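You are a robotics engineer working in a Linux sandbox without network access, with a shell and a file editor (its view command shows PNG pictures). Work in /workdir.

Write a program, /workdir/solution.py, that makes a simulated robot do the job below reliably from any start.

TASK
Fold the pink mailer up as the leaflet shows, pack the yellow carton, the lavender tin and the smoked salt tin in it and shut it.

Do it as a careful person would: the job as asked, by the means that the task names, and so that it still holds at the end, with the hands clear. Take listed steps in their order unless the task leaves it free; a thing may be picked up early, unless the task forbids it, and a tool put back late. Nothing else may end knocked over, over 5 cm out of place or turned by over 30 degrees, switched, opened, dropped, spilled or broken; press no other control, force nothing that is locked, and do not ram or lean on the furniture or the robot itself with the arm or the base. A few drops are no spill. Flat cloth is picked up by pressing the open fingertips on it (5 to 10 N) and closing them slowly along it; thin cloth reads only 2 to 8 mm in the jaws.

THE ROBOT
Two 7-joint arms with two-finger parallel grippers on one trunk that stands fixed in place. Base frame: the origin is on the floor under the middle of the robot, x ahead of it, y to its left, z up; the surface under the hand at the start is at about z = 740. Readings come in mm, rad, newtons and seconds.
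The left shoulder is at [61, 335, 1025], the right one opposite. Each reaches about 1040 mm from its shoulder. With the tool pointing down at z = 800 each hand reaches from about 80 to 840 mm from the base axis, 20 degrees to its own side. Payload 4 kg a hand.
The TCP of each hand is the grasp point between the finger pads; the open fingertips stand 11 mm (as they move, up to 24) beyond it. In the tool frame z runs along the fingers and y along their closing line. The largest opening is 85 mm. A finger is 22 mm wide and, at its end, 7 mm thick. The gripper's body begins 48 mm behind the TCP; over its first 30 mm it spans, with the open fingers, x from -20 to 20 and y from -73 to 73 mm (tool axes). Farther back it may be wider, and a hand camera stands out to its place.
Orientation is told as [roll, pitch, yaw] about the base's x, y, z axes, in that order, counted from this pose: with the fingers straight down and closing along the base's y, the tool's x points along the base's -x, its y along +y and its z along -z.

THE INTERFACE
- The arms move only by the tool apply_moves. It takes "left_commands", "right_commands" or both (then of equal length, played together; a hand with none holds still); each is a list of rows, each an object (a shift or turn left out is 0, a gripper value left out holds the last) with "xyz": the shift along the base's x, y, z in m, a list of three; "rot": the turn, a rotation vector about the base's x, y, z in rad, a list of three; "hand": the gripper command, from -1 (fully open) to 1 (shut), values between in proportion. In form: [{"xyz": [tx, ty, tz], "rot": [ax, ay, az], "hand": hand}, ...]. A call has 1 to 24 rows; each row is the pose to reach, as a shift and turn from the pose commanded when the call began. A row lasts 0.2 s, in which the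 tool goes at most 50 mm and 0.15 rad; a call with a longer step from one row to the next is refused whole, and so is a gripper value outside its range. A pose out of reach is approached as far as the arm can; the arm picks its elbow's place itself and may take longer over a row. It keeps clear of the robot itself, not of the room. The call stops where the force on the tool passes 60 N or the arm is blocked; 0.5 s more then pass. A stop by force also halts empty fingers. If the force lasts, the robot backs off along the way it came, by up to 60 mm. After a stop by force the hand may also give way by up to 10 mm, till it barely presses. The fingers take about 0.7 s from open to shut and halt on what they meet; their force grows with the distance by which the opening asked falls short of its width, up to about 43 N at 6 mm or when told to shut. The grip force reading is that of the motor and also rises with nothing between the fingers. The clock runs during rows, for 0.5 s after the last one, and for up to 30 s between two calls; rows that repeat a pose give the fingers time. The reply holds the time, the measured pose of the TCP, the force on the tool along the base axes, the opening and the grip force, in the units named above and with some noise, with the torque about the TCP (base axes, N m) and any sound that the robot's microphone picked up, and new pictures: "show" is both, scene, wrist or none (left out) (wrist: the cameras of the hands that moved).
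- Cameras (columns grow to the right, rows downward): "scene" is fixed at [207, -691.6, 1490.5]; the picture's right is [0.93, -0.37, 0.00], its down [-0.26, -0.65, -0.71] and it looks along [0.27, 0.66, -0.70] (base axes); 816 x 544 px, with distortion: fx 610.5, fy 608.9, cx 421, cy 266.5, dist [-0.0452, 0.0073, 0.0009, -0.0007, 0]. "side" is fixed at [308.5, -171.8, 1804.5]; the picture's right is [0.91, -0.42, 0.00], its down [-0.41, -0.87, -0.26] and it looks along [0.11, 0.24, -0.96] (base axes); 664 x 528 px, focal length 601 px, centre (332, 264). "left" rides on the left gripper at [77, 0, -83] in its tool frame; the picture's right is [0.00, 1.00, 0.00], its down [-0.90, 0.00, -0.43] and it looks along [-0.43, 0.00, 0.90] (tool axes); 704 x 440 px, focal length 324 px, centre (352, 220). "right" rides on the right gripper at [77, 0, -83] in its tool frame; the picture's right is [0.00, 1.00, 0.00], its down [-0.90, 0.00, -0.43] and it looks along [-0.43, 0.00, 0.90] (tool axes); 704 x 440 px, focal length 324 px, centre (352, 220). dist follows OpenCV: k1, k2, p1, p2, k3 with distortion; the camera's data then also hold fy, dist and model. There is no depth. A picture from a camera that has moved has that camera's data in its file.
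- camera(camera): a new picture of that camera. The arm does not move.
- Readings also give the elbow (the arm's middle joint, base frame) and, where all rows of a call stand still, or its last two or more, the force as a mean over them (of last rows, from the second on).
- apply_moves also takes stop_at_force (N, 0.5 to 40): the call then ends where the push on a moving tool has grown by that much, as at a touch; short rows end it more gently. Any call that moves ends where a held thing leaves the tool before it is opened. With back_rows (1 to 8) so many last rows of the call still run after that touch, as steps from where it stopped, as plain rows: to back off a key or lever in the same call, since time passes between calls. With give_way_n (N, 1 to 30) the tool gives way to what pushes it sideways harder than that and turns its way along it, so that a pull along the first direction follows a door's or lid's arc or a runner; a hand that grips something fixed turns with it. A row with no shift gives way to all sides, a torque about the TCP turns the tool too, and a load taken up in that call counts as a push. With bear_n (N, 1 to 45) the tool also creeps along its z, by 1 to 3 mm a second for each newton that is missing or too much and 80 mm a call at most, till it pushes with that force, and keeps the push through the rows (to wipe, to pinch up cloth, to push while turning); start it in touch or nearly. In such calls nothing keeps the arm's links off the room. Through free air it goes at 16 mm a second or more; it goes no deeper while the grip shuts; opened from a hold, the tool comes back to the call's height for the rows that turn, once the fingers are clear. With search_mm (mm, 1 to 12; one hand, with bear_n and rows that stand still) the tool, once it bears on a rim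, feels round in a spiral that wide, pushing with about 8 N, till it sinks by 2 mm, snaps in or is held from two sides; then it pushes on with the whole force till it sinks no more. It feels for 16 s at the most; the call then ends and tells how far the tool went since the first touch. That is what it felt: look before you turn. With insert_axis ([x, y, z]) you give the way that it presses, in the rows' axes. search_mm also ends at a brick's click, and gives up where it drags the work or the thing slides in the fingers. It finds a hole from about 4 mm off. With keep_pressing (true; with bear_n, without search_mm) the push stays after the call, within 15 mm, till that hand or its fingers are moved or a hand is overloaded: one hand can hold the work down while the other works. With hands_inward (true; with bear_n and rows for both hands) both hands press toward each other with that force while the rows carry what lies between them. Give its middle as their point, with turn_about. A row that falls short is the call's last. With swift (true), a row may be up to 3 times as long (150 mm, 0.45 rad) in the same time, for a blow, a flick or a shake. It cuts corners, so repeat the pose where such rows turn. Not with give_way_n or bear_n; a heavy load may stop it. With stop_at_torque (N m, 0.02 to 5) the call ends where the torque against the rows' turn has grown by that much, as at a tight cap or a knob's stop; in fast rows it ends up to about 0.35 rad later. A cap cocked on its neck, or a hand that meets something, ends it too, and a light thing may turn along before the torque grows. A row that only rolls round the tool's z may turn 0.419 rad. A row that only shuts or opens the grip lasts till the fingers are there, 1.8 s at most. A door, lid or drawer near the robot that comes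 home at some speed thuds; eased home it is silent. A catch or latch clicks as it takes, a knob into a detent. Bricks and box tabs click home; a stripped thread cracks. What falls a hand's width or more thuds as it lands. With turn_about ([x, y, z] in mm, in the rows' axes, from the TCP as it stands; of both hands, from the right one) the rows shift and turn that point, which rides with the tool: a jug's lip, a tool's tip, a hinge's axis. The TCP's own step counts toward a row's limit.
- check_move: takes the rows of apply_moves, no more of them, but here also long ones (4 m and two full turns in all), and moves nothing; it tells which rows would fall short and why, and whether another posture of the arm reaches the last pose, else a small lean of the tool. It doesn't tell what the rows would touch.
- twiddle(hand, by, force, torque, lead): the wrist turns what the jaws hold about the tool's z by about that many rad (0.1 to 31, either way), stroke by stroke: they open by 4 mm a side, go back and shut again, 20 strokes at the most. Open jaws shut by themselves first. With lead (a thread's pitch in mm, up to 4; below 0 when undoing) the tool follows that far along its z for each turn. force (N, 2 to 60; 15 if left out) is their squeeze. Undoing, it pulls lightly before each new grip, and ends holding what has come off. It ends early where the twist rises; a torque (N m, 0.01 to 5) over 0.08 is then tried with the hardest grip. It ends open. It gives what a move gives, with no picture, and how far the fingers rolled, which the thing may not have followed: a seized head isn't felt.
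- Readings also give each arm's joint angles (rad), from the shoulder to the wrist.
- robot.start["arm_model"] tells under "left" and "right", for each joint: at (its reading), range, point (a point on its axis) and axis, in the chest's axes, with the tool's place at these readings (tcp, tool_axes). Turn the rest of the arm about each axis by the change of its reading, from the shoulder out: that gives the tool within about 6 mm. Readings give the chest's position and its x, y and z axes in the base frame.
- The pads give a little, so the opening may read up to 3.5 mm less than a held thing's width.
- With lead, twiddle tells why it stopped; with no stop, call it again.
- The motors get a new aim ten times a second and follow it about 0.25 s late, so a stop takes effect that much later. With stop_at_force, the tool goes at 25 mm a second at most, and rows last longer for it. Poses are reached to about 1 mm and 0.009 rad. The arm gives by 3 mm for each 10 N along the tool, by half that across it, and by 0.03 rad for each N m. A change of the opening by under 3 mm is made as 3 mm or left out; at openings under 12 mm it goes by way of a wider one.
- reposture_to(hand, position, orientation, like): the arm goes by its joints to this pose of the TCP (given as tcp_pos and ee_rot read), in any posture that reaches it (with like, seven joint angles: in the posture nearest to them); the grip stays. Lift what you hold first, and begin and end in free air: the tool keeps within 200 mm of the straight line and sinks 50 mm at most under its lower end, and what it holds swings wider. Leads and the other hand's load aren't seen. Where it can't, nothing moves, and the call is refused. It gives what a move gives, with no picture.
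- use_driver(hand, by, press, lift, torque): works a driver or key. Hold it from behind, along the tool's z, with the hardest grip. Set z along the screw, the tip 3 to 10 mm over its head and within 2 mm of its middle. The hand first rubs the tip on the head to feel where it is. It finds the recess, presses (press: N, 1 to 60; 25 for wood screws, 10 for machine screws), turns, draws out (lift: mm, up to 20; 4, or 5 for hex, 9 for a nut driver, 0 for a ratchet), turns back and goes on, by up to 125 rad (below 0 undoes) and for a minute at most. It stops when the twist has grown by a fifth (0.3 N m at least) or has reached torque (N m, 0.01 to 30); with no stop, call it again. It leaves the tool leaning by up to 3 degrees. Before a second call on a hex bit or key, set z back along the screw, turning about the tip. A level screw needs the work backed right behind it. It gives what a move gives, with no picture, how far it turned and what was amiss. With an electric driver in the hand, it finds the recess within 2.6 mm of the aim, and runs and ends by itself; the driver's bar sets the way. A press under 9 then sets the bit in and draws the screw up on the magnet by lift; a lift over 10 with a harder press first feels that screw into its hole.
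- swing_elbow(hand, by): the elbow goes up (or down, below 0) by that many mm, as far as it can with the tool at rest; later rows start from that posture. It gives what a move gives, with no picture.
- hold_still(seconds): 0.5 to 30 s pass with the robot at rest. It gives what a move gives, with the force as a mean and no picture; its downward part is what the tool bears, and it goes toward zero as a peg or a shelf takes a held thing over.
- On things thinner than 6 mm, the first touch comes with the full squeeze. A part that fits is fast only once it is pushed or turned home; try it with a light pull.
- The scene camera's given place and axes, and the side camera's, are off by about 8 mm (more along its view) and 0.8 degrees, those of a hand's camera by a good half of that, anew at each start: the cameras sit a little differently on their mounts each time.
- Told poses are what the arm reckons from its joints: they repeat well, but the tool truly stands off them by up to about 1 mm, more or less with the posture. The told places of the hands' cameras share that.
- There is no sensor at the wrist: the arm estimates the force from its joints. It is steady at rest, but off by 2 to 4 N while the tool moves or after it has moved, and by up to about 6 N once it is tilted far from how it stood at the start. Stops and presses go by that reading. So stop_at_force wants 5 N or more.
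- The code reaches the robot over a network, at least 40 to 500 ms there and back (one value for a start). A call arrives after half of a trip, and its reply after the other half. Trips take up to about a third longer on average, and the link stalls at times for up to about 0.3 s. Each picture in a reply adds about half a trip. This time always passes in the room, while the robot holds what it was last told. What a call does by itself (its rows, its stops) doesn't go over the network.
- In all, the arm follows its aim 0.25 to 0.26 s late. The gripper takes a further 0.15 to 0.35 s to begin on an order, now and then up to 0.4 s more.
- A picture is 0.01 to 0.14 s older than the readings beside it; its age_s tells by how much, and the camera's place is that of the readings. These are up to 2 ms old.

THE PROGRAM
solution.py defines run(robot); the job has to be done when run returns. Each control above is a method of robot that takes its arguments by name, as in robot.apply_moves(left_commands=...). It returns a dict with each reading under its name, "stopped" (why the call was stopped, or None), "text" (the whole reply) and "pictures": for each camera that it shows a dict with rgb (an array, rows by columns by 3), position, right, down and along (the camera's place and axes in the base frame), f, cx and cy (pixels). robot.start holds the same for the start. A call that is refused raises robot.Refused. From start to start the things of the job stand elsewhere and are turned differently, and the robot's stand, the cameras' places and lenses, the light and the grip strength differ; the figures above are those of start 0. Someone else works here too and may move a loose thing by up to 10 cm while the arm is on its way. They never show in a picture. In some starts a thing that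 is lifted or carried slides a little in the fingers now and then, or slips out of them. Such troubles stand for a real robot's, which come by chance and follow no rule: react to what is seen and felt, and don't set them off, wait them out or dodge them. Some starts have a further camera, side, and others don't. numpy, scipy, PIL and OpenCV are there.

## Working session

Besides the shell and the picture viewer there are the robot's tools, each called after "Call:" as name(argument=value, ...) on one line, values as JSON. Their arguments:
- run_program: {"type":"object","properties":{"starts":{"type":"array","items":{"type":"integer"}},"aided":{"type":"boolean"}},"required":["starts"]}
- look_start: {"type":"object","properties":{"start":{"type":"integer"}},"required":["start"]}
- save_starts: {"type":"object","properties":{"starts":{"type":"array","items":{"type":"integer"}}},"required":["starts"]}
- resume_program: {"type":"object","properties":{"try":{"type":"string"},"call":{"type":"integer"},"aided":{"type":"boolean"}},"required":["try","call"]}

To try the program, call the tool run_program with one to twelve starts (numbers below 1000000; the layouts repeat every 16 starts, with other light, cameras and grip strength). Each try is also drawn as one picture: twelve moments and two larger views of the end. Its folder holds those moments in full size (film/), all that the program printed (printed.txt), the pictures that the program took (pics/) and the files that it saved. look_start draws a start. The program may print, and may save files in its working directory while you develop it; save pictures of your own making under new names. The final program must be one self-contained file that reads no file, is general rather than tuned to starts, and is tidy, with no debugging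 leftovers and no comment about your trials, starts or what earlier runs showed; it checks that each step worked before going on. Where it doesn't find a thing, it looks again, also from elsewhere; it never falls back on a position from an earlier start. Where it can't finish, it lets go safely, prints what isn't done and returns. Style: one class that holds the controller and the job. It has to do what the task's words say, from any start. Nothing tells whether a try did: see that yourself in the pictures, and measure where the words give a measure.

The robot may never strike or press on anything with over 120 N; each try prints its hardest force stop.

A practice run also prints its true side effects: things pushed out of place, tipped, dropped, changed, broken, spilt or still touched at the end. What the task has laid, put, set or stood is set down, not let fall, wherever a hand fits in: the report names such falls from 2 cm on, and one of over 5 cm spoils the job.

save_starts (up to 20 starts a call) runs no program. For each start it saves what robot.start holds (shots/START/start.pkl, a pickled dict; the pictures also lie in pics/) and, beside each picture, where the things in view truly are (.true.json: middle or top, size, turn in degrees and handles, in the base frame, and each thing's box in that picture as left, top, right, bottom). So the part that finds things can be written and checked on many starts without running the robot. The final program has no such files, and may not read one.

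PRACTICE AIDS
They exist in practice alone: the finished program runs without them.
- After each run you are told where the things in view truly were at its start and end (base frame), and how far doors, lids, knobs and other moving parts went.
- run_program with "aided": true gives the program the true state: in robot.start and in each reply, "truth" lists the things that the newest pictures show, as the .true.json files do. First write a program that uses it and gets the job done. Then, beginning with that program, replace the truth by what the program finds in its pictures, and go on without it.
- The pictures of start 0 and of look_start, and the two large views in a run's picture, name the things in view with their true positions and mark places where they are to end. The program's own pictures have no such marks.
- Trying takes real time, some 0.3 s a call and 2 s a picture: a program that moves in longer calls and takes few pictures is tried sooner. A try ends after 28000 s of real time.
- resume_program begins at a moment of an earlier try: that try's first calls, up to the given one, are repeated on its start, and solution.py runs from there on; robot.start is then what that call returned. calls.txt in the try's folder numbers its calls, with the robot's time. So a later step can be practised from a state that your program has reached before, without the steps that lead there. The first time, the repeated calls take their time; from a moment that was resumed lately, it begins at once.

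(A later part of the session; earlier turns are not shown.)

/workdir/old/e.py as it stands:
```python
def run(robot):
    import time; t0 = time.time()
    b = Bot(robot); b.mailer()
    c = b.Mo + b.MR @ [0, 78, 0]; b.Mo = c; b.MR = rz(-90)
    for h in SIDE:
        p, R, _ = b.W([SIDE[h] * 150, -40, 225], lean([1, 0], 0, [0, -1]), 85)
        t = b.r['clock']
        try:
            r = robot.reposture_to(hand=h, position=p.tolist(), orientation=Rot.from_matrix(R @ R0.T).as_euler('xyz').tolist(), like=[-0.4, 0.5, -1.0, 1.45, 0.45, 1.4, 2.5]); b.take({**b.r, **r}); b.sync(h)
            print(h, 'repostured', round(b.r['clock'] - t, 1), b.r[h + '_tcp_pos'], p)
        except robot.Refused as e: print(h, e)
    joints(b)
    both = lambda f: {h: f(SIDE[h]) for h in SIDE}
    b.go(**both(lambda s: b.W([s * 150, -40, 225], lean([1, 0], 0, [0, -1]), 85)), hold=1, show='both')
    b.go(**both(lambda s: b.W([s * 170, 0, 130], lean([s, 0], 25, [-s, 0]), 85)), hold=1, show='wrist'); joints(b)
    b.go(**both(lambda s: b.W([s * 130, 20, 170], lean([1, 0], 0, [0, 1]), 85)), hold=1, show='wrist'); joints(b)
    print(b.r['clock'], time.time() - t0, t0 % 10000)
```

```bash
cd /workdir && ls && cat mk.sh && cat p0.py p3.py
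```

```text
dev.py
drop.py
dry.py
e.py
ev.py
exp.py
fs.py
geo.py
job.py
lk.py
mk.sh
mont.py
old
p0.py
p1.py
p2.py
p3.py
p4.py
pics
runs
shots
solution.py
start0
t1.py
t2.py
v
viz.py
vt.py
#!/bin/bash
# mk.sh        -> job.py and solution.py (final form)
# mk.sh dev [STOP_AFTER] -> solution.py with logging, state saving and resume
cd /workdir
( cat p0.py; echo; cat p1.py; echo; cat p2.py; echo; cat p3.py p4.py ) > job.py
if [ "$1" = dev ]; then ( cat job.py; echo "STOP_AFTER = '$2'"; cat dev.py ) > solution.py; else cp job.py solution.py; fi
python3 -c "import ast;ast.parse(open('solution.py').read())"
"""Fold the pink mailer, pack the yellow carton and the two tins in it and shut it.

Lengths are in mm, angles in degrees.  Fingertip places are told in the mailer's frame: the origin is
on the table under the middle of its floor, X runs to the right along the front wall, Y toward the
back wall and the lid, Z up.  The mailer is followed with a model of hinged panels that is fitted to
the pictures of the hand cameras.
"""
import re
from contextlib import suppress

import cv2
import numpy as np
from scipy.spatial.transform import Rotation

TABLE = 740.0
BOARD = 3.0
EX, EY, EZ = np.eye(3)
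TOOL_DOWN = np.diag([-1.0, 1.0, -1.0])
SIDES = {'left': -1, 'right': 1}
OTHER = {'left': 'right', 'right': 'left'}
SHOULDER = {hand: np.array([60.0, -330.0 * s, 1025.0]) for hand, s in SIDES.items()}
POSE = ('x', 'y', 'yaw')
ITEMS = ('yellow carton', 'lavender tin', 'smoked salt tin')
EAR_FOLDED = 72.0
# How far a hand camera may sit off its mount (shift, turn) and the hand off its told place (shift).
MOUNT = {(hand, k): spread for hand in SIDES for k, spread in enumerate([5] * 3 + [0.5] * 3 + [0.6] * 3)}


def unit(v):
    v = np.asarray(v, float)
    return v / np.linalg.norm(v)


def turn(axis, angle):
    """Rotation matrix about a unit axis."""
    return cv2.Rodrigues(np.asarray(axis, float) * np.radians(angle))[0]


def polar(angle):
    return np.array([np.cos(np.radians(angle)), np.sin(np.radians(angle))])


def wrap(angle, period=360.0):
    return (angle + period / 2) % period - period / 2


def tip_length(opening):
    """How far the fingertips stand beyond the TCP at this opening."""
    return np.sqrt(57.5 ** 2 - (opening / 2 - 5.7) ** 2) - 33.4


def lean(toward, angle, camera):
    """Tool axes with the wrist leaning toward one level direction and the camera facing another."""
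    z = -np.array([*(unit(toward) * polar(angle)[1]), polar(angle)[0]])
    x = np.array([*camera, 0.0])
    x = unit(x - z * (x @ z))
    return np.column_stack([x, np.cross(z, x), z])


def upright(camera):
    """Tool axes with the fingers straight down and the camera facing a level direction."""
    return lean((1, 0), 0, camera)


def split_axes(axes, side):
    """Tool axes as a tilt (two values) and a heading of the camera that stays within the wrist's travel."""
    across = np.cross(-EZ, axes[:, 2])
    tilt = across * np.arctan2(np.linalg.norm(across), -axes[2, 2]) / max(np.linalg.norm(across), 1e-9)
    camera = cv2.Rodrigues(-tilt)[0] @ axes[:, 0]
    heading = np.degrees(np.arctan2(camera[1], camera[0]))
    return np.array([*np.degrees(tilt[:2]), wrap(heading - 45 * side) + 45 * side])


def join_axes(angles):
    return cv2.Rodrigues(np.radians([*angles[:2], 0]))[0] @ turn(EZ, angles[2] + 180) @ TOOL_DOWN


def side_point(side, outer, top, inner, along):
    """A point on the outside of an inner side wall, this far from its fold, at these three fold angles."""
    x, z = ((88, 1.5) + 61 * polar(outer) + 6.5 * polar(outer + top) + along * polar(outer + top + inner)
            + 1.5 * polar(outer + top + inner - 90))
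    return np.array([side * x, 0, z])


def lid_point(lid, along, tuck=0.0, down=0.0):
    """Y and Z of a point on the outside of the lid or, with tuck and down, of its tuck flap."""
    return (54, 62.5) + along * polar(90 + lid) + down * polar(90 + lid + tuck) + 1.5 * polar(lid + tuck)


def blank_panels():
    """The flat blank: name -> (parent, point on the hinge, hinge axis, convex outline)."""
    panels = {
        'floor': (None, (0, 0), (1, 0), [(-88, -54), (88, -54), (88, 54), (-88, 54)]),
        'front': ('floor', (0, -54), (-1, 0), [(-85, -115), (85, -115), (85, -54), (-85, -54)]),
        'back': ('floor', (0, 54), (1, 0), [(-85, 54), (85, 54), (85, 115), (-85, 115)]),
        'lid': ('back', (0, 115), (1, 0), [(-77.5, 115), (77.5, 115), (77.5, 219.5), (-77.5, 219.5)]),
        'tuck': ('lid', (0, 219.5), (1, 0), [(-72.5, 219.5), (72.5, 219.5), (72.5, 258), (66.3, 268.6), (55.5, 274.5),
                                             (-55.5, 274.5), (-66.3, 268.6), (-72.5, 258)])}
    for side, s in SIDES.items():
        for name, parent, outline in (
                ('front ear', 'front', [(85, -113), (109.5, -112), (135, -97), (135, -57.5), (85, -57.5)]),
                ('back ear', 'back', [(85, 57.5), (135, 57.5), (135, 97), (109.5, 112), (85, 113)]),
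                ('outer', 'floor', [(88, -55.5), (149.2, -55.5), (149.2, 55.5), (88, 55.5)]),
                ('top', side + ' outer', [(149.2, -51.3), (156, -51.3), (156, 51.3), (149.2, 51.3)]),
                ('inner', side + ' top', [(156, -51.3), (215.5, -48.7), (215.5, 48.7), (156, 51.3)]),
                ('wing', 'lid', [(77.5, 117), (90, 120), (101, 126.7), (111.3, 137), (121.5, 150), (129.3, 162),
                                 (129.3, 195.3), (77.5, 213.3)])):
            panels[side + ' ' + name] = (parent, (s * outline[0][0], 0), (0, -s),
                                         [(s * x, y) for x, y in outline][::s])
    return {name: (parent, np.array([*point, BOARD / 2]), np.array([*axis, 0.0]), np.array(outline, float))
            for name, (parent, point, axis, outline) in panels.items()}


PANELS = blank_panels()
FOLDS = tuple(PANELS)[1:]


def panel_shapes():
    """Per panel its corners, its bounding planes and which of these are pink (faces and folds, but not
    cut edges); and points along all edges as rows of panel index, place and direction."""
    corners = np.zeros((len(PANELS), 16, 3))
    planes = np.zeros((len(PANELS), 10, 4), np.float32)
    pink = np.ones((len(PANELS), 10), bool)
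    samples = []
    for i, (name, (_, _, _, outline)) in enumerate(PANELS.items()):
        hinges = [(point[:2], axis[:2]) for child, (parent, point, axis, _) in PANELS.items()
                  if parent and name in (child, parent)]
        corners[i] = [(*outline[k % len(outline)], z) for k in range(8) for z in (0, BOARD)]
        planes[i] = (0, 0, -1, 0)
        planes[i, 9] = (0, 0, 1, BOARD)
        for k, (a, b) in enumerate(zip(outline, np.roll(outline, -1, 0))):
            along = unit(b - a)
            normal = np.array([along[1], -along[0]])
            planes[i, k] = (*normal, 0, normal @ a)
            pink[i, k] = any(abs(normal @ axis) < 0.01 and abs(normal @ (a - point)) < 1 for point, axis in hinges)
            count = int(np.linalg.norm(b - a) / 7) + 1
            samples += [(i, *(a + (b - a) * (j + 0.5) / count), z, *along, 0)
                        for j in range(count) for z in (0, BOARD)]
    return corners, planes, pink, np.array(samples)


CORNERS, PLANES, PLANE_IS_PINK, EDGE_POINTS = panel_shapes()


def panel_frames(model):
    """Rotations and shifts that take the panels from the flat blank to their places in the base frame."""
    frames = {'floor': (turn(EZ, model['yaw']), np.array([model['x'], model['y'], TABLE]))}
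    for name in FOLDS:
        parent, point, axis, _ = PANELS[name]
        rot, shift = frames[parent]
        fold = turn(axis, model[name])
        frames[name] = rot @ fold, shift + rot @ (point - fold @ point)
    return np.array([f[0] for f in frames.values()]), np.array([f[1] for f in frames.values()])


def panel_corners(model):
    rots, shifts = panel_frames(model)
    return CORNERS @ rots.transpose(0, 2, 1) + shifts[:, None]


def cast_rays(origin, rays, frames):
    """Where each ray first meets the mailer, in ray lengths, and whether it is pink there."""
    rots, shifts = frames
    normals = PLANES[..., :3] @ rots.transpose(0, 2, 1)
    room = (PLANES[..., 3] - np.einsum('pkj,pj->pk', normals, origin - shifts)).astype(np.float32)
    slope = normals.astype(np.float32) @ rays.T.astype(np.float32) + np.float32(1e-9)
    reach = room[..., None] / slope
    entry = np.where(slope < 0, reach, -np.inf)
    first = entry.max(1)
    first[(first <= 0) | (first > np.where(slope > 0, reach, np.inf).min(1))] = np.inf
    panel, ray = first.argmin(0), np.arange(len(rays))
    depth = first[panel, ray]
    return depth, np.isfinite(depth) & PLANE_IS_PINK[panel, entry[panel, :, ray].argmax(1)]


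def clip_convex(points, heights):
    """Points that span the part of a convex body above a plane, from its points' heights over that plane."""
    above = heights > 0
    share = heights[above, None] / (heights[above, None] - heights[~above])
    cuts = points[above, None] + share[..., None] * (points[~above] - points[above, None])
    return np.vstack([points[above], cuts.reshape(-1, 3)])


def rectangle(length, width):
    return np.array([(-1, -1), (1, -1), (1, 1), (-1, 1)]) * (length / 2, width / 2)


CIRCLE = np.array([polar(a) for a in range(0, 360, 10)])
# Per thing: outlines from above, height, period of its yaw, ranges of log(red / green) and log(blue / green).
THINGS = {
    'blank': ([panel[3] for panel in PANELS.values()], BOARD, 360, (0.16, 1.2), (-0.3, 0.2)),
    'tray': ([rectangle(150, 260)], 8, 180, (0.4, 1.3), (-1.6, -0.33)),
    'yellow carton': ([rectangle(80, 36)], 22, 180, (-0.03, 0.33), (-3.0, -0.55)),
    'lavender tin': ([CIRCLE * 23.5], 25, 1, (0.22, 1.2), (0.2, 2.0)),
    'smoked salt tin': ([CIRCLE * 23.5], 25, 1, (-2.0, -0.09), (-1.0, 0.1))}


    # ---------------------------------------------------------------- finding the things and room to work

    def find_blank(self, views):
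        for _ in range(2):
            place = self.rough_place(views, 'blank')
            if place is not None:
                self.model.update(zip(POSE, place))
                self.model['yaw'] = wrap(self.model['yaw'] + 90) - 90
                return True
            views = [self.picture(hand) for hand in SIDES] + self.room_pictures()
        return False

    def take_posture(self, waypoints):
        """Brings both arms to their waypoints with the elbows outward, nearer to the shoulder if need be."""
        waiting = dict(waypoints)
        for nearer in (0.0, 0.0, 0.12, 0.25):
            for hand, (tcp, axes, opening) in list(waiting.items()):
                position = tcp + nearer * (np.array([250, SHOULDER[hand][1], tcp[2]]) - tcp)
                try:
                    self.take(self.robot.reposture_to(
                        hand=hand, position=position.tolist(), like=[-0.4, 0.5, -1.0, 1.45, 0.45, 1.4, 2.5],
                        orientation=Rotation.from_matrix(axes @ TOOL_DOWN).as_euler('xyz').tolist()))
                except self.robot.Refused:
                    continue
                self.resync()
                del waiting[hand]
        if waiting:
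            raise RuntimeError('an arm cannot take its working posture')

    def keep_posture(self):
        """Sets an arm right, high over the table, whose wrist has flipped or whose elbow has swung inward."""
        for hand, s in SIDES.items():
            angles = self.reply[hand + '_joint angles']
            if angles[2] > 0.2 or angles[5] < 0:
                high = self.in_base((400, self.model['y'] - 280 * s, 330), TOOL_DOWN, 30)
                self.go(**{hand: [self.lookout(hand, 250), high]})
                self.take_posture({hand: high})
                self.go(hold=1, **{hand: [self.lookout(hand, 250), self.lookout(hand)]})

    def survey(self):
        """Finds the blank, the tray and the items, and measures how the hand cameras sit on their mounts."""
        room = [self.make_view(name, picture) for name, picture in self.reply.get('pictures', {}).items()]
        seen = self.find_blank(room)
        for x, y in ((450, 200), (450, -100), (550, 50)):
            if seen:
                x, y = (self.model['x'], self.model['y']) + 78 * polar(self.model['yaw'] + 90)
            over = {hand: self.in_base((x - 40, y - 150 * s, 225), TOOL_DOWN, 30) for hand, s in SIDES.items()}
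            self.take_posture(over)
            views = []
            for ways in (over,
                         {hand: self.in_base((x + 20, y - 130 * s, 170), upright((1, 0)), 30)
                          for hand, s in SIDES.items()},
                         {hand: self.in_base((x - 40, y - 170 * s, 130), lean((0, -s), 25, (0, s)), 30)
                          for hand, s in SIDES.items()}):
                self.go(hold=1, **ways)
                views += [self.picture(hand) for hand in SIDES]
            seen = self.find_blank(views)
            if not seen:
                continue
            model = self.match_silhouette(views, self.model, dict(x=6, y=6, yaw=2))[0]
            model = self.match_edges(views, model, {'x': 30, 'y': 30, 'yaw': 10, **MOUNT}, (20, 16, 12, 9, 6, 4, 3, 3))
            if min(self.edge_support([view], model)[1].mean() for view in views) < 0.55:
                continue
            self.model = model
            self.resync()
            self.span = panel_corners(model)[..., 0].min(), panel_corners(model)[..., 0].max()
            self.find_tray(room + views)
            return
        raise RuntimeError('the flat mailer was not found')

    def find_tray(self, views):
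        for y in (None, -150, -350):
            if y:
                self.go(right=self.in_base((480, y, 260), TOOL_DOWN, 30), hold=1)
                views = [self.picture('right')] + self.room_pictures()
            self.tray = self.rough_place(views, 'tray')
            if self.tray is not None:
                for name in ITEMS:
                    place = self.rough_place(views, name, self.tray)
                    self.items[name] = self.tray if place is None else place
                return
        raise RuntimeError('the tray was not found')

    def work_place(self, before, behind, beside):
        """A pose for the mailer, square to the robot, with this much free table before and behind the middle
        of its floor and beside it toward the tray."""
        x = min(max(425, self.span[0] + before), self.span[1] - behind)
        y = 230
        flap = np.array([(u, -v) for u in (-60, 0, 60) for v in np.linspace(0, beside - 15, 12)])
        walls = np.array([(u, -140) for u in range(-120, 230, 20)])
        while self.tray_gap(np.vstack([flap, walls]) + (x, y)) < 15:
            y += 3
        return dict(x=x, y=y, yaw=-90.0)

    def slide_to(self, goal, grip, **other):
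        """Slides the mailer to a pose, round the tray; grip names the hand and gives its waypoint."""
        start, way = self.model, []
        for part in np.linspace(0, 1, 7)[1:]:
            self.model = {**start, **{key: start[key] + part * (goal[key] - start[key]) for key in POSE}}
< truncated lines 334-380 >
...(self.locked) == 2 and self.lid_angle() < 20:
            self.grip_side('left', -25)
            self.slide_to(goal, ('left', lambda: self.side_grip('left', 0, 26, -25)),
                          right=lambda: self.lookout('right', 250))
            self.free_side('left', -25)
            self.inspect()

    def on_flap(self, hand, z):
        """The waypoint with the open fingertips over the flat side flap."""
        s = SIDES[hand]
        return self.touch((s * (190 + max(z, 0) / 12), 0, z), -EZ, lean((s, 0), 30, (-s, 0)), 66)

    def hold_flap(self, hand):
        self.go(**{hand: self.on_flap(hand, 25)})
        self.press(hand, self.on_flap(hand, -13))

    def on_floor(self, hand, z):
        """The waypoint with the open fingertips over the mailer's floor, in front of the standing lid."""
        y = np.interp(z, (25, 70, 110), (-10, -30, -50))
        return self.touch((17 * SIDES[hand], y, z), -EZ, lean((0, -1), 16, (0, -1)), 56)

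    def on_rim(self, z):
        """The waypoint with the left hand's open fingertips over the top of the left wall."""
        return self.at((np.interp(z, (70, 100, 205), (-93, -105, -135)), 0, z), lean((-1, 0), 22, (-1, 0)), 56)

    def hold_rim(self):
        self.go(left=[self.at((-200, -25, 150), lean((-1, 0), 22, (0, 1)), 56),
                      self.at((-190, 0, 130), lean((-1, 0), 22, (-1, 0)), 56), self.on_rim(100), self.on_rim(70)])
        self.press('left', self.on_rim(53))

    def free_rim(self):
        self.go(left=[self.on_rim(70), self.on_rim(100), self.at((-190, 0, 130), lean((-1, 0), 22, (-1, 0)), 30),
                      self.at((-200, -25, 150), lean((-1, 0), 22, (0, 1)), 30)])

    # ---------------------------------------------------------------- front and back wall

    def raise_front(self):
        """One hand holds the floor down; a finger of the other lifts the front wall by its edge, gets
        under it and pushes it over."""
        pusher = 'right' if self.model['yaw'] > -115 else 'left'
        holder, s = OTHER[pusher], SIDES[pusher]
        holding = turn(EZ, -self.model['yaw']) @ lean((0, s), 30, (-1, 0))

        def hold(y, z):
            return self.touch((-20 * s, y, z), -EZ, holding)

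        def finger(out, z):
            return self.at((45 * s, -65 - out, z), upright((0, 1)))

        self.go(**{holder: [self.aim[holder], hold(33, 40)], pusher: [finger(70, 130), finger(70, 110)]})
        self.press(holder, hold(33, BOARD - 12))
        low = BOARD - 12 * np.clip(36 / self.push(holder), 1, 1.7)
        self.confirm(pusher)
        self.go(step=30, **{pusher: finger(70, 11)})
        self.go(step=6, hold=1, **{holder: [hold(33, low), hold(28, low)], pusher: [finger(70, -1), finger(47, -1)]})
        lift = [47 * polar(a) for a in range(5, 46, 5)] + [75 * polar(45), (70, 1), (58, 1)]
        self.go(step=15, **{pusher: [finger(*p) for p in lift]})
        over = (49, 1), (44, 10), (39, 20), (32, 28), (20, 34), (0, 36), (-20, 36), (-30, 34)
        self.go(step=10, hold=1, **{pusher: [finger(*p) for p in over]})
        self.go(step=14, **{pusher: [finger(*p) for p in ((-20, 40), (0, 45), (22, 48))]})
        self.go(**{pusher: finger(40, 130), holder: [hold(33, 30), hold(33, 110)]})
        self.model['front'] = 75.0

    def lid_edge(self, back):
        """The waypoint with the left finger behind the far edge of the lid, at this angle of the back wall."""
        y, z = 218 * polar(back)
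        return self.at((-20, y + 68, z - 23.5), upright((1, 0)))

    def raise_back(self):
        """The right hand takes the front wall, slides the blank to a free place and tips the floor up against
        the back wall, which the left holds down.  The left then gets under the lid and lifts it."""
        self.pinch_front('right')
        self.slide_to(self.work_place(60, 302, 230), ('right', lambda: self.pinch('right')),
                      left=lambda: self.lookout('left'))
        self.confirm('left')

        def hold(z):
            return self.touch((-45, 95, z), -EZ, lean((-1, 0.35), 31, (0, 1)))

        def tipped(angle):
            y, z = 108 * polar(angle)
            return self.at((32, 54 - y, z + 27), lean((1, 0), 22, (-1, 0)))

        behind = self.at((-20, 290, 150), upright((1, 0)))
        if self.model['back'] < 12:
            self.go(left=[self.at((-110, 95, 110), lean((-1, 0.35), 31, (0, 1))), hold(40)])
            self.press('left', hold(-14))
            self.go(right=[tipped(a) for a in range(7, 78, 7)], hold=2)
            self.go(right=[tipped(a) for a in (70, 60, 50, 42)])
            aside = self.at((-200, 130, 145), lean((-1, 0.35), 31, (0, 1)))
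            self.go(left=[self.at((-60, 100, 45), lean((-1, 0.35), 31, (0, 1))), aside], step=40)
            self.go(right=[tipped(a) for a in (35, 25, 15, 8, 3, 0)],
                    left=[aside, aside, self.at((-120, 230, 190), lean((-1, 0), 10, (1, 1))), behind])
        else:
            self.go(left=[self.at((-120, 230, 190), lean((-1, 0), 10, (1, 0))), behind])
        self.go(left=[self.lid_edge(a) for a in (*range(22, 100, 7), 104)], hold=3)
        self.go(left=[self.lid_edge(a) for a in range(95, 54, -10)] + [self.at((-20, 210, 230), upright((1, 0)))])
        self.model['back'] = 38.0
        self.slide_to(self.work_place(75, 190, 268), ('right', lambda: self.pinch('right')),
                      left=lambda: self.lookout('left', 200))
        self.free_front('right', 52.0)

    def on_wall(self, end, x, angle, radius, axes):
        """The waypoint with a fingertip on the outside of the back (end 1) or front (end -1) wall."""
        along, inward = polar(angle) * (end, 1), polar(angle + 90) * (end, 1)
        return self.touch((x, *((54 * end, 1.5) + radius * along - 1.5 * inward)), (0, *inward), axes)

    def set_back(self):
        """Folds the back wall right over and holds it there, so that it springs back to upright."""
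        axes = lean((0, 1), 8, (1, 0))
        rest = self.model['back']
        self.hold_flap('right')
        self.confirm('left')
        y, z = 220 * polar(rest - 4)
        start = [self.at((-190, 70 + y / 2, 200), lean((-1, 0), 10, (1, 0))),
                 self.at((-20, y + 72, max(z + 60, 190)), upright((1, 0)))]
        face = (108, 195), (116, 195), (124, 195), (130, 195), (133, 150), (135, 100), (137, 56)
        self.go(left=start + [self.lid_edge(a) for a in np.linspace(min(rest - 4, 90), 98, 9)]
                + [self.on_wall(1, -10, *f, axes) for f in face])
        self.go(left=self.at((-10, 8, 30), axes))
        self.bear_down('left', [self.at((-10, y, z), axes) for y, z in ((3, 19), (2, 14), (1, 9.5), (2, 5), (4, 1))])
        self.wait(10)
        face = (160, 47), (150, 50), (137, 54), (135, 100), (133, 150), (130, 195), (122, 195), (114, 195), (106, 195)
        self.go(left=[self.on_wall(1, -10, *f, axes) for f in face] + [self.lid_edge(a) for a in range(100, 74, -5)]
                + [self.at((-200, 135, 180), lean((-1, 0), 20, (1, 0)))])
        self.go(right=self.on_flap('right', 60))
        self.model['back'] = 95.0

    def set_front(self):
        """Folds the front wall right over and holds it there, so that it springs back to upright."""
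        axes = lean((0, -1), 8, (-1, 0))
        self.hold_flap('left')
        self.confirm('right')
        way = [self.at(p, axes) for p in ((150, -125, 110), (25, -125, 90), (25, -122, 28), (25, -90, 34))]
        self.go(right=way + [self.on_wall(-1, 25, *f, axes) for f in ((100, 48), (120, 52), (135, 52))], step=30)
        self.go(right=[self.on_wall(-1, 25, *f, axes) for f in ((148, 51), (160, 47), (172, 46))], hold=1)
        self.wait(10)
        face = (160, 47), (150, 50), (135, 52), (120, 52), (100, 50), (90, 48), (80, 48), (70, 48)
        self.go(right=[self.on_wall(-1, 25, *f, axes) for f in face], step=10)
        self.go(right=self.at((40, -95, 110), axes), left=self.on_flap('left', 60))
        self.model['front'] = 92.0

    # ---------------------------------------------------------------- ears and side walls

    def fold_ears(self, hand):
        """The other hand holds the floor; a finger swings each ear of this side well past square."""
        s, holder = SIDES[hand], OTHER[hand]
        self.go(**{holder: [self.on_floor(holder, z) for z in (110, 70, 25)]})
        self.press(holder, self.on_floor(holder, -9))
        self.confirm(hand)
        square = lean((s, 0), 50, (0, -1))
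        self.go(**{hand: self.at((s * 175, -60, 100), square)})
        for end, name in ((-1, hand + ' front ear'), (1, hand + ' back ear')):
            def finger(angle, radius=33.0, z=13.0):
                x, y = radius * polar(angle)
                axes = lean((s, end * np.interp(angle, (-30, 60), (0, -0.25))), 50, (0, -1))
                return self.at((s * (84.5 + x), end * (56 - y), z), axes)

            if self.model[name] >= EAR_FOLDED:
                continue
            way = [self.at((s * 170, -120, 60), square)] if end < 0 else [self.at((s * 165, 0, 25), square)]
            way += [self.at((s * 160, end * 118, 16), square), finger(-76, 60)]
            way += [finger(a, np.interp(a, (-60, -15), (44, 33))) for a in range(-60, 136, 15)]
            self.go(hold=5, **{hand: way})
            way = [finger(a) for a in (115, 95, 75, 55)] + [finger(45, 55, 20), self.at((s * 160, 0, 25), square)]
            self.go(**{hand: way})
            self.model[name] = 86.0
        self.go(**{hand: self.at((s * 185, -15, 100), lean((s, 0), 40, (0, -1))),
                   holder: [self.on_floor(holder, z) for z in (25, 70, 110)]})

    def lift_flap(self, hand, pivot, tilt):
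        """The holding hand tilts the mailer about a line pivot mm to its side, a finger gets under the raised
        side flap and creases it by standing it up once."""
        s, holder = SIDES[hand], OTHER[hand]
        axes = lean((s, 0), 55, (-s, 0))
        level = self.aim[holder]
        yaw = turn(EZ, self.model['yaw'])
        line, roll = yaw @ (-s * pivot, 0, 0) + (self.model['x'], self.model['y'], TABLE), turn(yaw @ EY, -s * tilt)
        tilted = line + roll @ (level[0] - line), roll @ level[1], 0.0
        self.go(hold=1, **{hand: [self.at((s * 245, -10, 70), axes), self.at((s * 240, -10, 14), axes)],
                           holder: [level, tilted]})
        self.go(**{hand: self.at((s * 192, -10, 13), axes)})
        self.go(step=12, **{holder: level})

        def finger(angle, push):
            return self.at(side_point(s, angle, 7, 6, 34) + (-s * push, -12, 0) - 11 * axes[:, 0], axes)

        way = [finger(a, a / 30) for a in (*range(14, 92, 11), 91, 91)] + [finger(a, -2) for a in (78, 64, 50, 36, 24)]
        way += [self.at((s * 235, -12, 50), axes), self.at((s * 215, -12, 120), lean((s, 0), 35, (-s, 0)), 30)]
        self.go(hold=1, **{hand: way})

    def roll_flap(self, hand):
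        """Stands the outer wall up with one open finger and rolls the inner wall over the ears, till the
        fingers squeeze the two walls together."""
        s = SIDES[hand]

        def finger(point, tilt, opening=55.0, offset=6.0):
            axes = turn(EX, 6) @ lean((s, 0), tilt, (0, -1))
            inward = axes[:, 1] * -np.sign(axes[0, 1]) * s
            return self.at(point - inward * (opening / 2 + offset) + (0, -13, 0), axes, opening)

        def squeeze(kink, along, tilt):
            top = min(0.72 * kink, 92)
            point = side_point(s, 90, top, kink - top, along)
            return finger(point, tilt, (91 - s * point[0]) / polar(tilt)[0], 0)

        kink = np.clip(self.model[hand + ' top'] + self.model[hand + ' inner'], 20, 80)
        start = side_point(s, 24, kink / 2, kink / 2, 44)
        self.go(**{hand: [finger(start + (s * 50, 0, 35), 30), finger(start + (s * 30, 0, -12), 30)]})
        self.go(**{hand: [finger(side_point(s, a, kink / 2, kink / 2, 44), 35) for a in range(24, 91, 6)]})
        self.go(**{hand: [finger(side_point(s, 90, k / 2, k / 2, 44), 39.4 - k / 5)
                          for k in range(30, 91, 10) if k > kink]})
        self.go(hold=1, **{hand: [squeeze(100, 42, 17), squeeze(110, 42, 13), squeeze(120, 42, 9)] + [
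            squeeze(k, 24 + k * 0.15, max(0, 56 - k * 0.4)) for k in range(126, 157, 6)]})
        self.go(hold=4, **{hand: [self.side_grip(hand, opening, z, x=min(85, 90.5 - opening / 2))
                                  for opening, z in ((26, 20), (22, 21), (18, 23), (14, 25), (0, 26))]})

    def lock_side(self, hand):
        """The inner finger holds the tabs over their slots and strokes them in; then the shut fingers press
        on the top of the double wall."""
        self.go(hold=3, **{hand: [self.side_grip(hand, 0, 24, x=90)] * 2 + [self.side_grip(hand, 13, 22, x=90)]})
        self.go(step=2, hold=1, **{hand: self.side_grip(hand, 13, 13, x=90)})
        self.go(**{hand: [self.side_grip(hand, opening, z, x=85)
                          for opening, z in ((13, 13), (24, 13), (24, 15), (24, 74))]})
        self.go(hold=3, **{hand: self.side_grip(hand, 0, 74, x=83)})
        for z in (57, 53, 49, 45):
            self.go(step=8, hold=2, **{hand: self.side_grip(hand, 0, z, x=82.5)})
            if self.push(hand) > 30:
                break
        self.go(**{hand: [self.side_grip(hand, 0, 74, x=83), self.side_grip(hand, 30, 105, -25, 100)]})

    def fold_side(self, hand):
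        """Raises an outer side wall and rolls its inner wall in.  The other hand holds the front wall or,
        once that is done, its own side wall."""
        holder, names = OTHER[hand], [hand + part for part in (' outer', ' top', ' inner')]
        if holder in self.locked:
            self.grip_side(holder)
        else:
            self.pinch_front(holder)
            self.slide_to(self.work_place(75, 150, 268), (holder, lambda: self.pinch(holder)),
                          **{hand: lambda: self.lookout(hand)})
        self.confirm(hand)
        for _ in range(3):
            if self.model[names[0]] > 25:
                break
            self.lift_flap(hand, *((89.5, 7) if holder in self.locked else (213, 8)))
            self.loose |= set(names)
            if not self.look(hand, folds={names[0]: (0, 63)}):
                raise RuntimeError('the mailer is not where it was')
        else:
            raise RuntimeError('the %s flap does not come up' % hand)
        self.roll_flap(hand)
        self.model.update(dict.fromkeys(names, 54.0))
        self.lock_side(hand)
        if self.clicks:
            self.locked.add(hand)
            self.model.update(dict.fromkeys(names + [hand + ' front ear', hand + ' back ear'], 90.0))
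        if holder not in self.locked:
            return self.free_front(holder, 90.0)
        if hand in self.locked:
            self.slide_to(self.work_place(75, 150, 150), (holder, lambda: self.side_grip(holder, 0, 26)),
                          **{hand: lambda: self.lookout(hand)})
        self.free_side(holder)
```

```bash
cd /workdir && cat p2.py && cat e.py && cat exp.py
```

```text
    def ground(self, place):
        """Height of what an item stands on at this place: the mailer's floor, the tray or the table."""
        if self.in_mailer(place):
            return TABLE + BOARD
        return TABLE + (4 if self.tray_gap(place[:2]) < 0 else 0)

    def in_mailer(self, place):
        return bool((abs(self.to_mailer(place)) < (80, 52)).all())

    def to_mailer(self, place):
        return (np.asarray(place)[:2] - (self.model['x'], self.model['y'])) @ turn(EZ, self.model['yaw'])[:2, :2]

    def tray_gap(self, points):
        """Least distance of level points from the tray's rim, below 0 within it."""
        outside = abs((np.atleast_2d(points) - self.tray[:2]) @ turn(EZ, self.tray[2])[:2, :2]) - (75, 130)
        return (np.linalg.norm(np.maximum(outside, 0), axis=1) + np.minimum(outside.max(1), 0)).min()

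    def fit_mailer(self, views, model, folds):
        """The model fitted to the views, and how well it suits them (0 to 1); folds gives the ranges of the
        folds that may have changed a lot."""
        for rough in (True, False, False) if folds else (True,):
            for name in sorted(folds, key=FOLDS.index):
                model = self.scan_fold(views, model, name, *folds[name])
            if rough:
                model = self.match_silhouette(views, model, dict(x=6, y=6, yaw=2), 3)[0]
            model = self.match_edges(views, model, dict(x=20, y=20, yaw=8, **dict.fromkeys(sorted(self.loose), 5)))
        support = self.edge_support(views, model)[1]
        return model, support.sum() / max(len(support), 60)

    def look(self, *hands, folds=None):
        """Brings the model up to date with new pictures; False if they don't show the mailer as expected."""
        self.loose |= set(folds or ())
        views = [self.picture(hand) for hand in hands]
        model, support = self.fit_mailer(views, self.model, folds or {})
        if support < 0.7:
            wide = {name: (self.model[name] - 42, self.model[name] + 42) for name in self.loose}
            model, support = max((model, support), self.fit_mailer(views, self.model, {**wide, **(folds or {})}),
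                                 key=lambda fit: fit[1])
        if support < 0.45:
            return False
        self.model = model
        return True

    def confirm(self, hand):
        """A last look by the hand that is about to work on the mailer."""
        before = self.model
        if not self.look(hand) or np.linalg.norm(self.to_mailer((before['x'], before['y']))) > 12:
            raise RuntimeError('the mailer is not where it was')

    def inspect(self, folds=None):
        """Looks at the mailer with both hands; if it has gone, finds it from higher up and looks again."""
        for height in (0, 230, 280):
            if height:
                self.go(**{hand: self.lookout(hand, height) for hand in SIDES}, hold=1)
                views = [self.picture(hand) for hand in SIDES] + self.room_pictures()
                starts = [{**self.model, 'x': self.model['x'] + x, 'y': self.model['y'] + y}
                          for x in (-80, 0, 80) for y in (-80, 0, 80)]
                found = [self.match_silhouette(views, start, dict(x=24, y=24, yaw=12)) for start in starts]
                self.model = max(found, key=lambda f: f[1])[0]
            self.go(**{hand: self.lookout(hand) for hand in SIDES}, hold=1)
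            self.keep_posture()
            self.resync()
            if self.look(*SIDES, folds=folds):
                return
        raise RuntimeError('the mailer cannot be made out')

    # ---------------------------------------------------------------- motion

    def take(self, reply):
        self.reply = {**self.reply, **reply}
        self.clicks += sum(line.count('click') for line in reply['text'].splitlines() if line.startswith('heard'))

    def tool_pose(self, hand):
        """The measured TCP and tool axes in the base frame."""
        offset = [self.model[hand, k] for k in (6, 7, 8)]
        return (np.array(self.reply[hand + '_tcp_pos']) + offset,
                Rotation.from_euler('xyz', self.reply[hand + '_ee_rot']).as_matrix() @ TOOL_DOWN)

    def resync(self, hands=SIDES):
        for hand in hands:
            self.aim[hand] = (*self.tool_pose(hand), self.aim[hand][2])

    def gap(self, hand):
        return self.reply[hand + '_opening']

    def push(self, hand):
        return np.linalg.norm(self.reply[hand + '_contact_force'])

    @staticmethod
    def in_base(tip, axes, opening=0.0):
        """A waypoint (TCP, tool axes, opening) from the middle of the fingertips, its height over the table."""
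        return np.array(tip, float) + TABLE * EZ - axes[:, 2] * tip_length(opening), axes, opening

    def at(self, tip, axes, opening=0.0):
        """A waypoint from fingertips and tool axes in the mailer's frame."""
        yaw = turn(EZ, self.model['yaw'])
        return self.in_base(yaw @ tip + (self.model['x'], self.model['y'], 0), yaw @ axes, opening)

    def touch(self, point, direction, axes, opening=0.0):
        """The waypoint at which the fingertip corner that leads in a direction is at a point."""
        corners = np.array([(x, s * (opening / 2 + y), z) for x in (-11, 11) for s in (-1, 1)
                            for y, z in ((4, 0), (13, -8))]) @ axes.T
        lead = corners @ direction
        return self.at(point - corners[lead > lead.max() - 0.05].mean(0), axes, opening)

    def lookout(self, hand, height=150):
        """The waypoint from which a hand's camera looks straight down on its half of the mailer."""
        s, (x, y) = SIDES[hand], np.clip((self.model['x'], self.model['y']), (280, 60), (540, 380))
        return self.in_base((x - 15, y - 150 * s, height), lean((0, -s), 25, (0, s)), 30)

    def round_lid(self, waypoint):
        """The right hand's way to a waypoint; it passes the standing lid and its flat wing well to the side."""
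        ends = self.aim['right'], waypoint
        x, y = np.transpose([self.to_mailer(end[0]) for end in ends])
        if y[0] * y[1] > 0 and x.min() > 150:
            return [waypoint]
        shifts = np.outer(np.maximum(260 - x, 0), turn(EZ, self.model['yaw']) @ EX)
        return [(tcp + shift, axes, opening) for (tcp, axes, opening), shift in zip(ends, shifts)] + [waypoint]

    @staticmethod
    def stretch(hand, waypoint):
        """Distance of the wrist from the shoulder at a waypoint."""
        return np.linalg.norm(waypoint[0] - 310 * waypoint[1][:, 2] - SHOULDER[hand])

    def plan_rows(self, ways, step):
        """Rows along the hands' waypoints, leg by leg in step with each other, and the leg of each row."""
        rows, legs = {hand: [] for hand in ways}, []
        for leg in range(max(map(len, ways.values()))):
            ends, count = {}, 1
            for hand, way in ways.items():
                ends[hand] = [np.array([*tcp, *split_axes(axes, SIDES[hand]), opening]) for tcp, axes, opening
                              in ((rows[hand] or [self.aim[hand]])[-1], way[min(leg, len(way) - 1)])]
                turns = Rotation.from_matrix([join_axes(p[3:6]) for p in np.linspace(*ends[hand], 9)])
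                swing = 8 * (turns[1:] * turns[:-1].inv()).magnitude().max()
                count = max(count, np.linalg.norm(ends[hand][1][:3] - ends[hand][0][:3]) / step, swing / 0.145)
            count = int(np.ceil(count - 1e-6))
            legs += [leg] * count
            for hand in ways:
                rows[hand] += [(p[:3], join_axes(p[3:6]), p[6]) for p in np.linspace(*ends[hand], count + 1)[1:]]
        return rows, legs

    def go(self, step=45.0, hold=0, feel=None, **ways):
        """Moves the hands (left=, right=) through a waypoint or a list of them, at step mm a row at most,
        and rests there for hold rows.  With feel, meeting that force on the way is an error."""
        ways = {hand: way if isinstance(way, list) else [way] for hand, way in ways.items()}
        rows, legs = self.plan_rows(ways, step)
        legs += legs[-1:] * hold
        for first in range(0, len(legs), 24):
            chunk = {hand: (rows[hand] + rows[hand][-1:] * hold)[first:first + 24] for hand in ways}
            options = dict(stop_at_force=feel) if feel else {}
            self.take(self.robot.apply_moves(**options, **{hand + '_commands': [
                dict(xyz=((tcp - self.aim[hand][0]) / 1000).tolist(), hand=1 - round(float(opening), 1) / 42.5,
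                     rot=Rotation.from_matrix(axes @ self.aim[hand][1].T).as_rotvec().tolist())
                for tcp, axes, opening in chunk[hand]] for hand in ways}))
            stopped = self.reply['stopped']
            row = re.search(r'row (\d+)', stopped or '')
            done = min(int(row.group(1)), len(legs) - first) if row else 0
            self.aim.update({hand: chunk[hand][done - 1] for hand in ways})
            rest = {hand: ways.get(hand, [self.aim[hand]]) for hand in SIDES}
            if stopped:
                self.resync()
                if self.load or 'left the tool' not in stopped:
                    raise RuntimeError(stopped)
                # Such a stop also comes when fingers leave the card they press on; it takes both hands' push.
                leg = legs[max(first + done - 2, 0)]
                return self.go(step, hold, feel, **{hand: way[min(leg, len(way) - 1):] for hand, way in rest.items()})
            short = [hand for hand in ways if hand + ' hand out of reach' in self.reply['text'] and self.push(hand) < 8
                     and np.linalg.norm(self.tool_pose(hand)[0] - self.aim[hand][0]) > 2.5]
            self.resync(short)
            if short and first + 24 < len(legs):
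                leg = legs[first + 24]
                return self.go(step, hold, feel, **{hand: way[min(leg, len(way) - 1):] for hand, way in ways.items()})

    def wait(self, seconds):
        self.take(self.robot.hold_still(seconds=seconds))

    def press(self, hand, waypoint, least=8.0):
        """Presses on the card with a holding hand and checks that it bears."""
        self.go(step=11, hold=1, **{hand: waypoint})
        if self.push(hand) < least:
            raise RuntimeError('the %s hand does not hold the mailer down' % hand)

    def bear_down(self, hand, way):
        """Presses on through waypoints, giving the creases time to yield wherever the push grows high."""
        for waypoint in way:
            for _ in range(4):
                if self.push(hand) > 42:
                    self.wait(2)
            self.go(hold=1, **{hand: waypoint})

    def withdraw(self):
        """Puts a held item back, lets go, backs out along the fingers and lifts both hands over the mailer's sides."""
        self.resync()
        if self.load:
            (name, source), self.load = self.load, None
            tcp, axes, opening = self.aim['right']
            high = max(tcp[2], TABLE + 110)
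            if self.gap('right') < opening + 3:
                self.items[name] = np.array([*tcp[:2], 0])
            else:
                with suppress(RuntimeError):
                    self.go(right=(np.array([*tcp[:2], high]), axes, opening), step=30)
                    self.go(right=self.round_lid((np.array([*source[0][:2], high]), *source[1:])), step=30)
                    self.go(right=(source[0] + 15 * EZ, *source[1:]), step=30)
                    self.go(right=source, step=6, hold=1)
        for hand in SIDES:
            for backing in (70, 0):
                self.resync()
                tcp, axes, opening = self.aim[hand]
                opening = min(max(opening, self.gap(hand)) + 16, 85)
                back = tcp - backing * axes[:, 2]
                high = np.array([*back[:2], max(back[2], TABLE + 260)])
                with suppress(RuntimeError):
                    self.go(step=30, **{hand: [(point, axes, opening) for point in (tcp, tcp, tcp, back, high)]})
                    break
        with suppress(RuntimeError):
            self.go(**{hand: self.lookout(hand, 250) for hand in SIDES})

def run(robot):
    j = MailerJob(robot); j.survey()
    pusher = 'right' if j.model['yaw'] > -115 else 'left'; holder, s = OTHER[pusher], SIDES[pusher]
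    V = [(20, 45, 0, 36, 47), (5, 30, 12, 36, 47), (5, 30, 12, 36, 51), (5, 30, 12, 42, 51), (20, 45, 0, 44, 47)] * 2
    for hx, px, tilt, force, r in V:
        holding = turn(EZ, -j.model['yaw']) @ lean((0, s), 30, (-1, 0))
        hold = lambda y, z: j.touch((-hx * s, y, z), -EZ, holding)
        finger = lambda out, z: j.touch((px * s, -65 - out, z), -EZ, lean((s, 0), tilt, (0, 1)))
        out = [(hx, px, tilt, force, r)]; short = []
        def go(**k):
            j.go(**k); short.extend(l[:400] for l in j.reply['text'].splitlines() if 'out of reach' in l)
        def F(h): return np.round(turn(EZ, -j.model['yaw']) @ j.reply[h + '_contact_force']).astype(int).tolist()
        try:
            go(**{holder: [j.aim[holder], hold(33, 40)], pusher: [finger(68, 110)]})
            j.look(pusher); m0 = dict(j.model)
            j.press(holder, hold(33, BOARD - 12)); low = BOARD - 12 * np.clip(force / j.push(holder), 1, 1.8)
            go(step=30, **{pusher: finger(68, 11)})
            go(step=6, **{holder: hold(28, low), pusher: finger(68, -1)})
            go(step=6, hold=1, **{pusher: finger(r, -1)}); out += ['H', F(holder), 'P', F(pusher)]
            go(step=15, hold=1, **{pusher: [finger(*(r * polar(a))) for a in (5, 10, 15)]}); out += ['lift H', F(holder), 'P', F(pusher)]
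            j.take(robot.camera(camera=pusher)); t = j.reply['truth']; t = t.get('things', t) if isinstance(t, dict) else t
            out += ['fw', [x['now'] for x in t if x['name'].endswith('front wall')]]
            go(step=15, **{pusher: [finger(*(r * polar(a))) for a in (8, 3)] + [finger(66, 5)]})
        except RuntimeError as e: out += ['STOP', str(e)[:32]]
        j.go(**{holder: hold(33, 40), pusher: finger(68, 110)}); j.look(pusher)
        print(*out, 'moved %.1f %.1f' % (np.linalg.norm(j.to_mailer((m0['x'], m0['y']))), j.model['yaw'] - m0['yaw']), *short[:1])
import glob, pickle
np.set_printoptions(precision=1, suppress=True, linewidth=200)
def setup(robot, run, n):
    j = MailerJob(robot); e = [e for e in pickle.load(open('/workdir/runs/%s/looks.pkl' % run, 'rb')) if e['n'] <= n and 'fit' in e][-1]
    j.model = dict(e['fit']); j.resync(); return j
def tr(j, tag, cam='scene', hand='right'):
    r = j.robot.camera(camera=cam); j.take(r); t = r.get('truth') or []
    if isinstance(t, dict): t = t.get('things', t)
    p, R = j.tool_pose(hand); p = p + R[:, 2] * tip_length(min(j.gap(hand), 85))
    print(tag, np.array([*j.to_mailer(p), p[2] - TABLE]), 'F', turn(EZ, -j.model['yaw']) @ j.reply[hand + '_contact_force'], 'o%.1f' % j.gap(hand), 'clicks', j.clicks,
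          *['%s=%.1f' % (''.join(w[0] for w in x['name'].split()[2:]), x['now']) for x in t if 'now' in x and (hand in x['name'] or x['name'].endswith(('front wall', 'back wall'))) and 'wing' not in x['name']])
```

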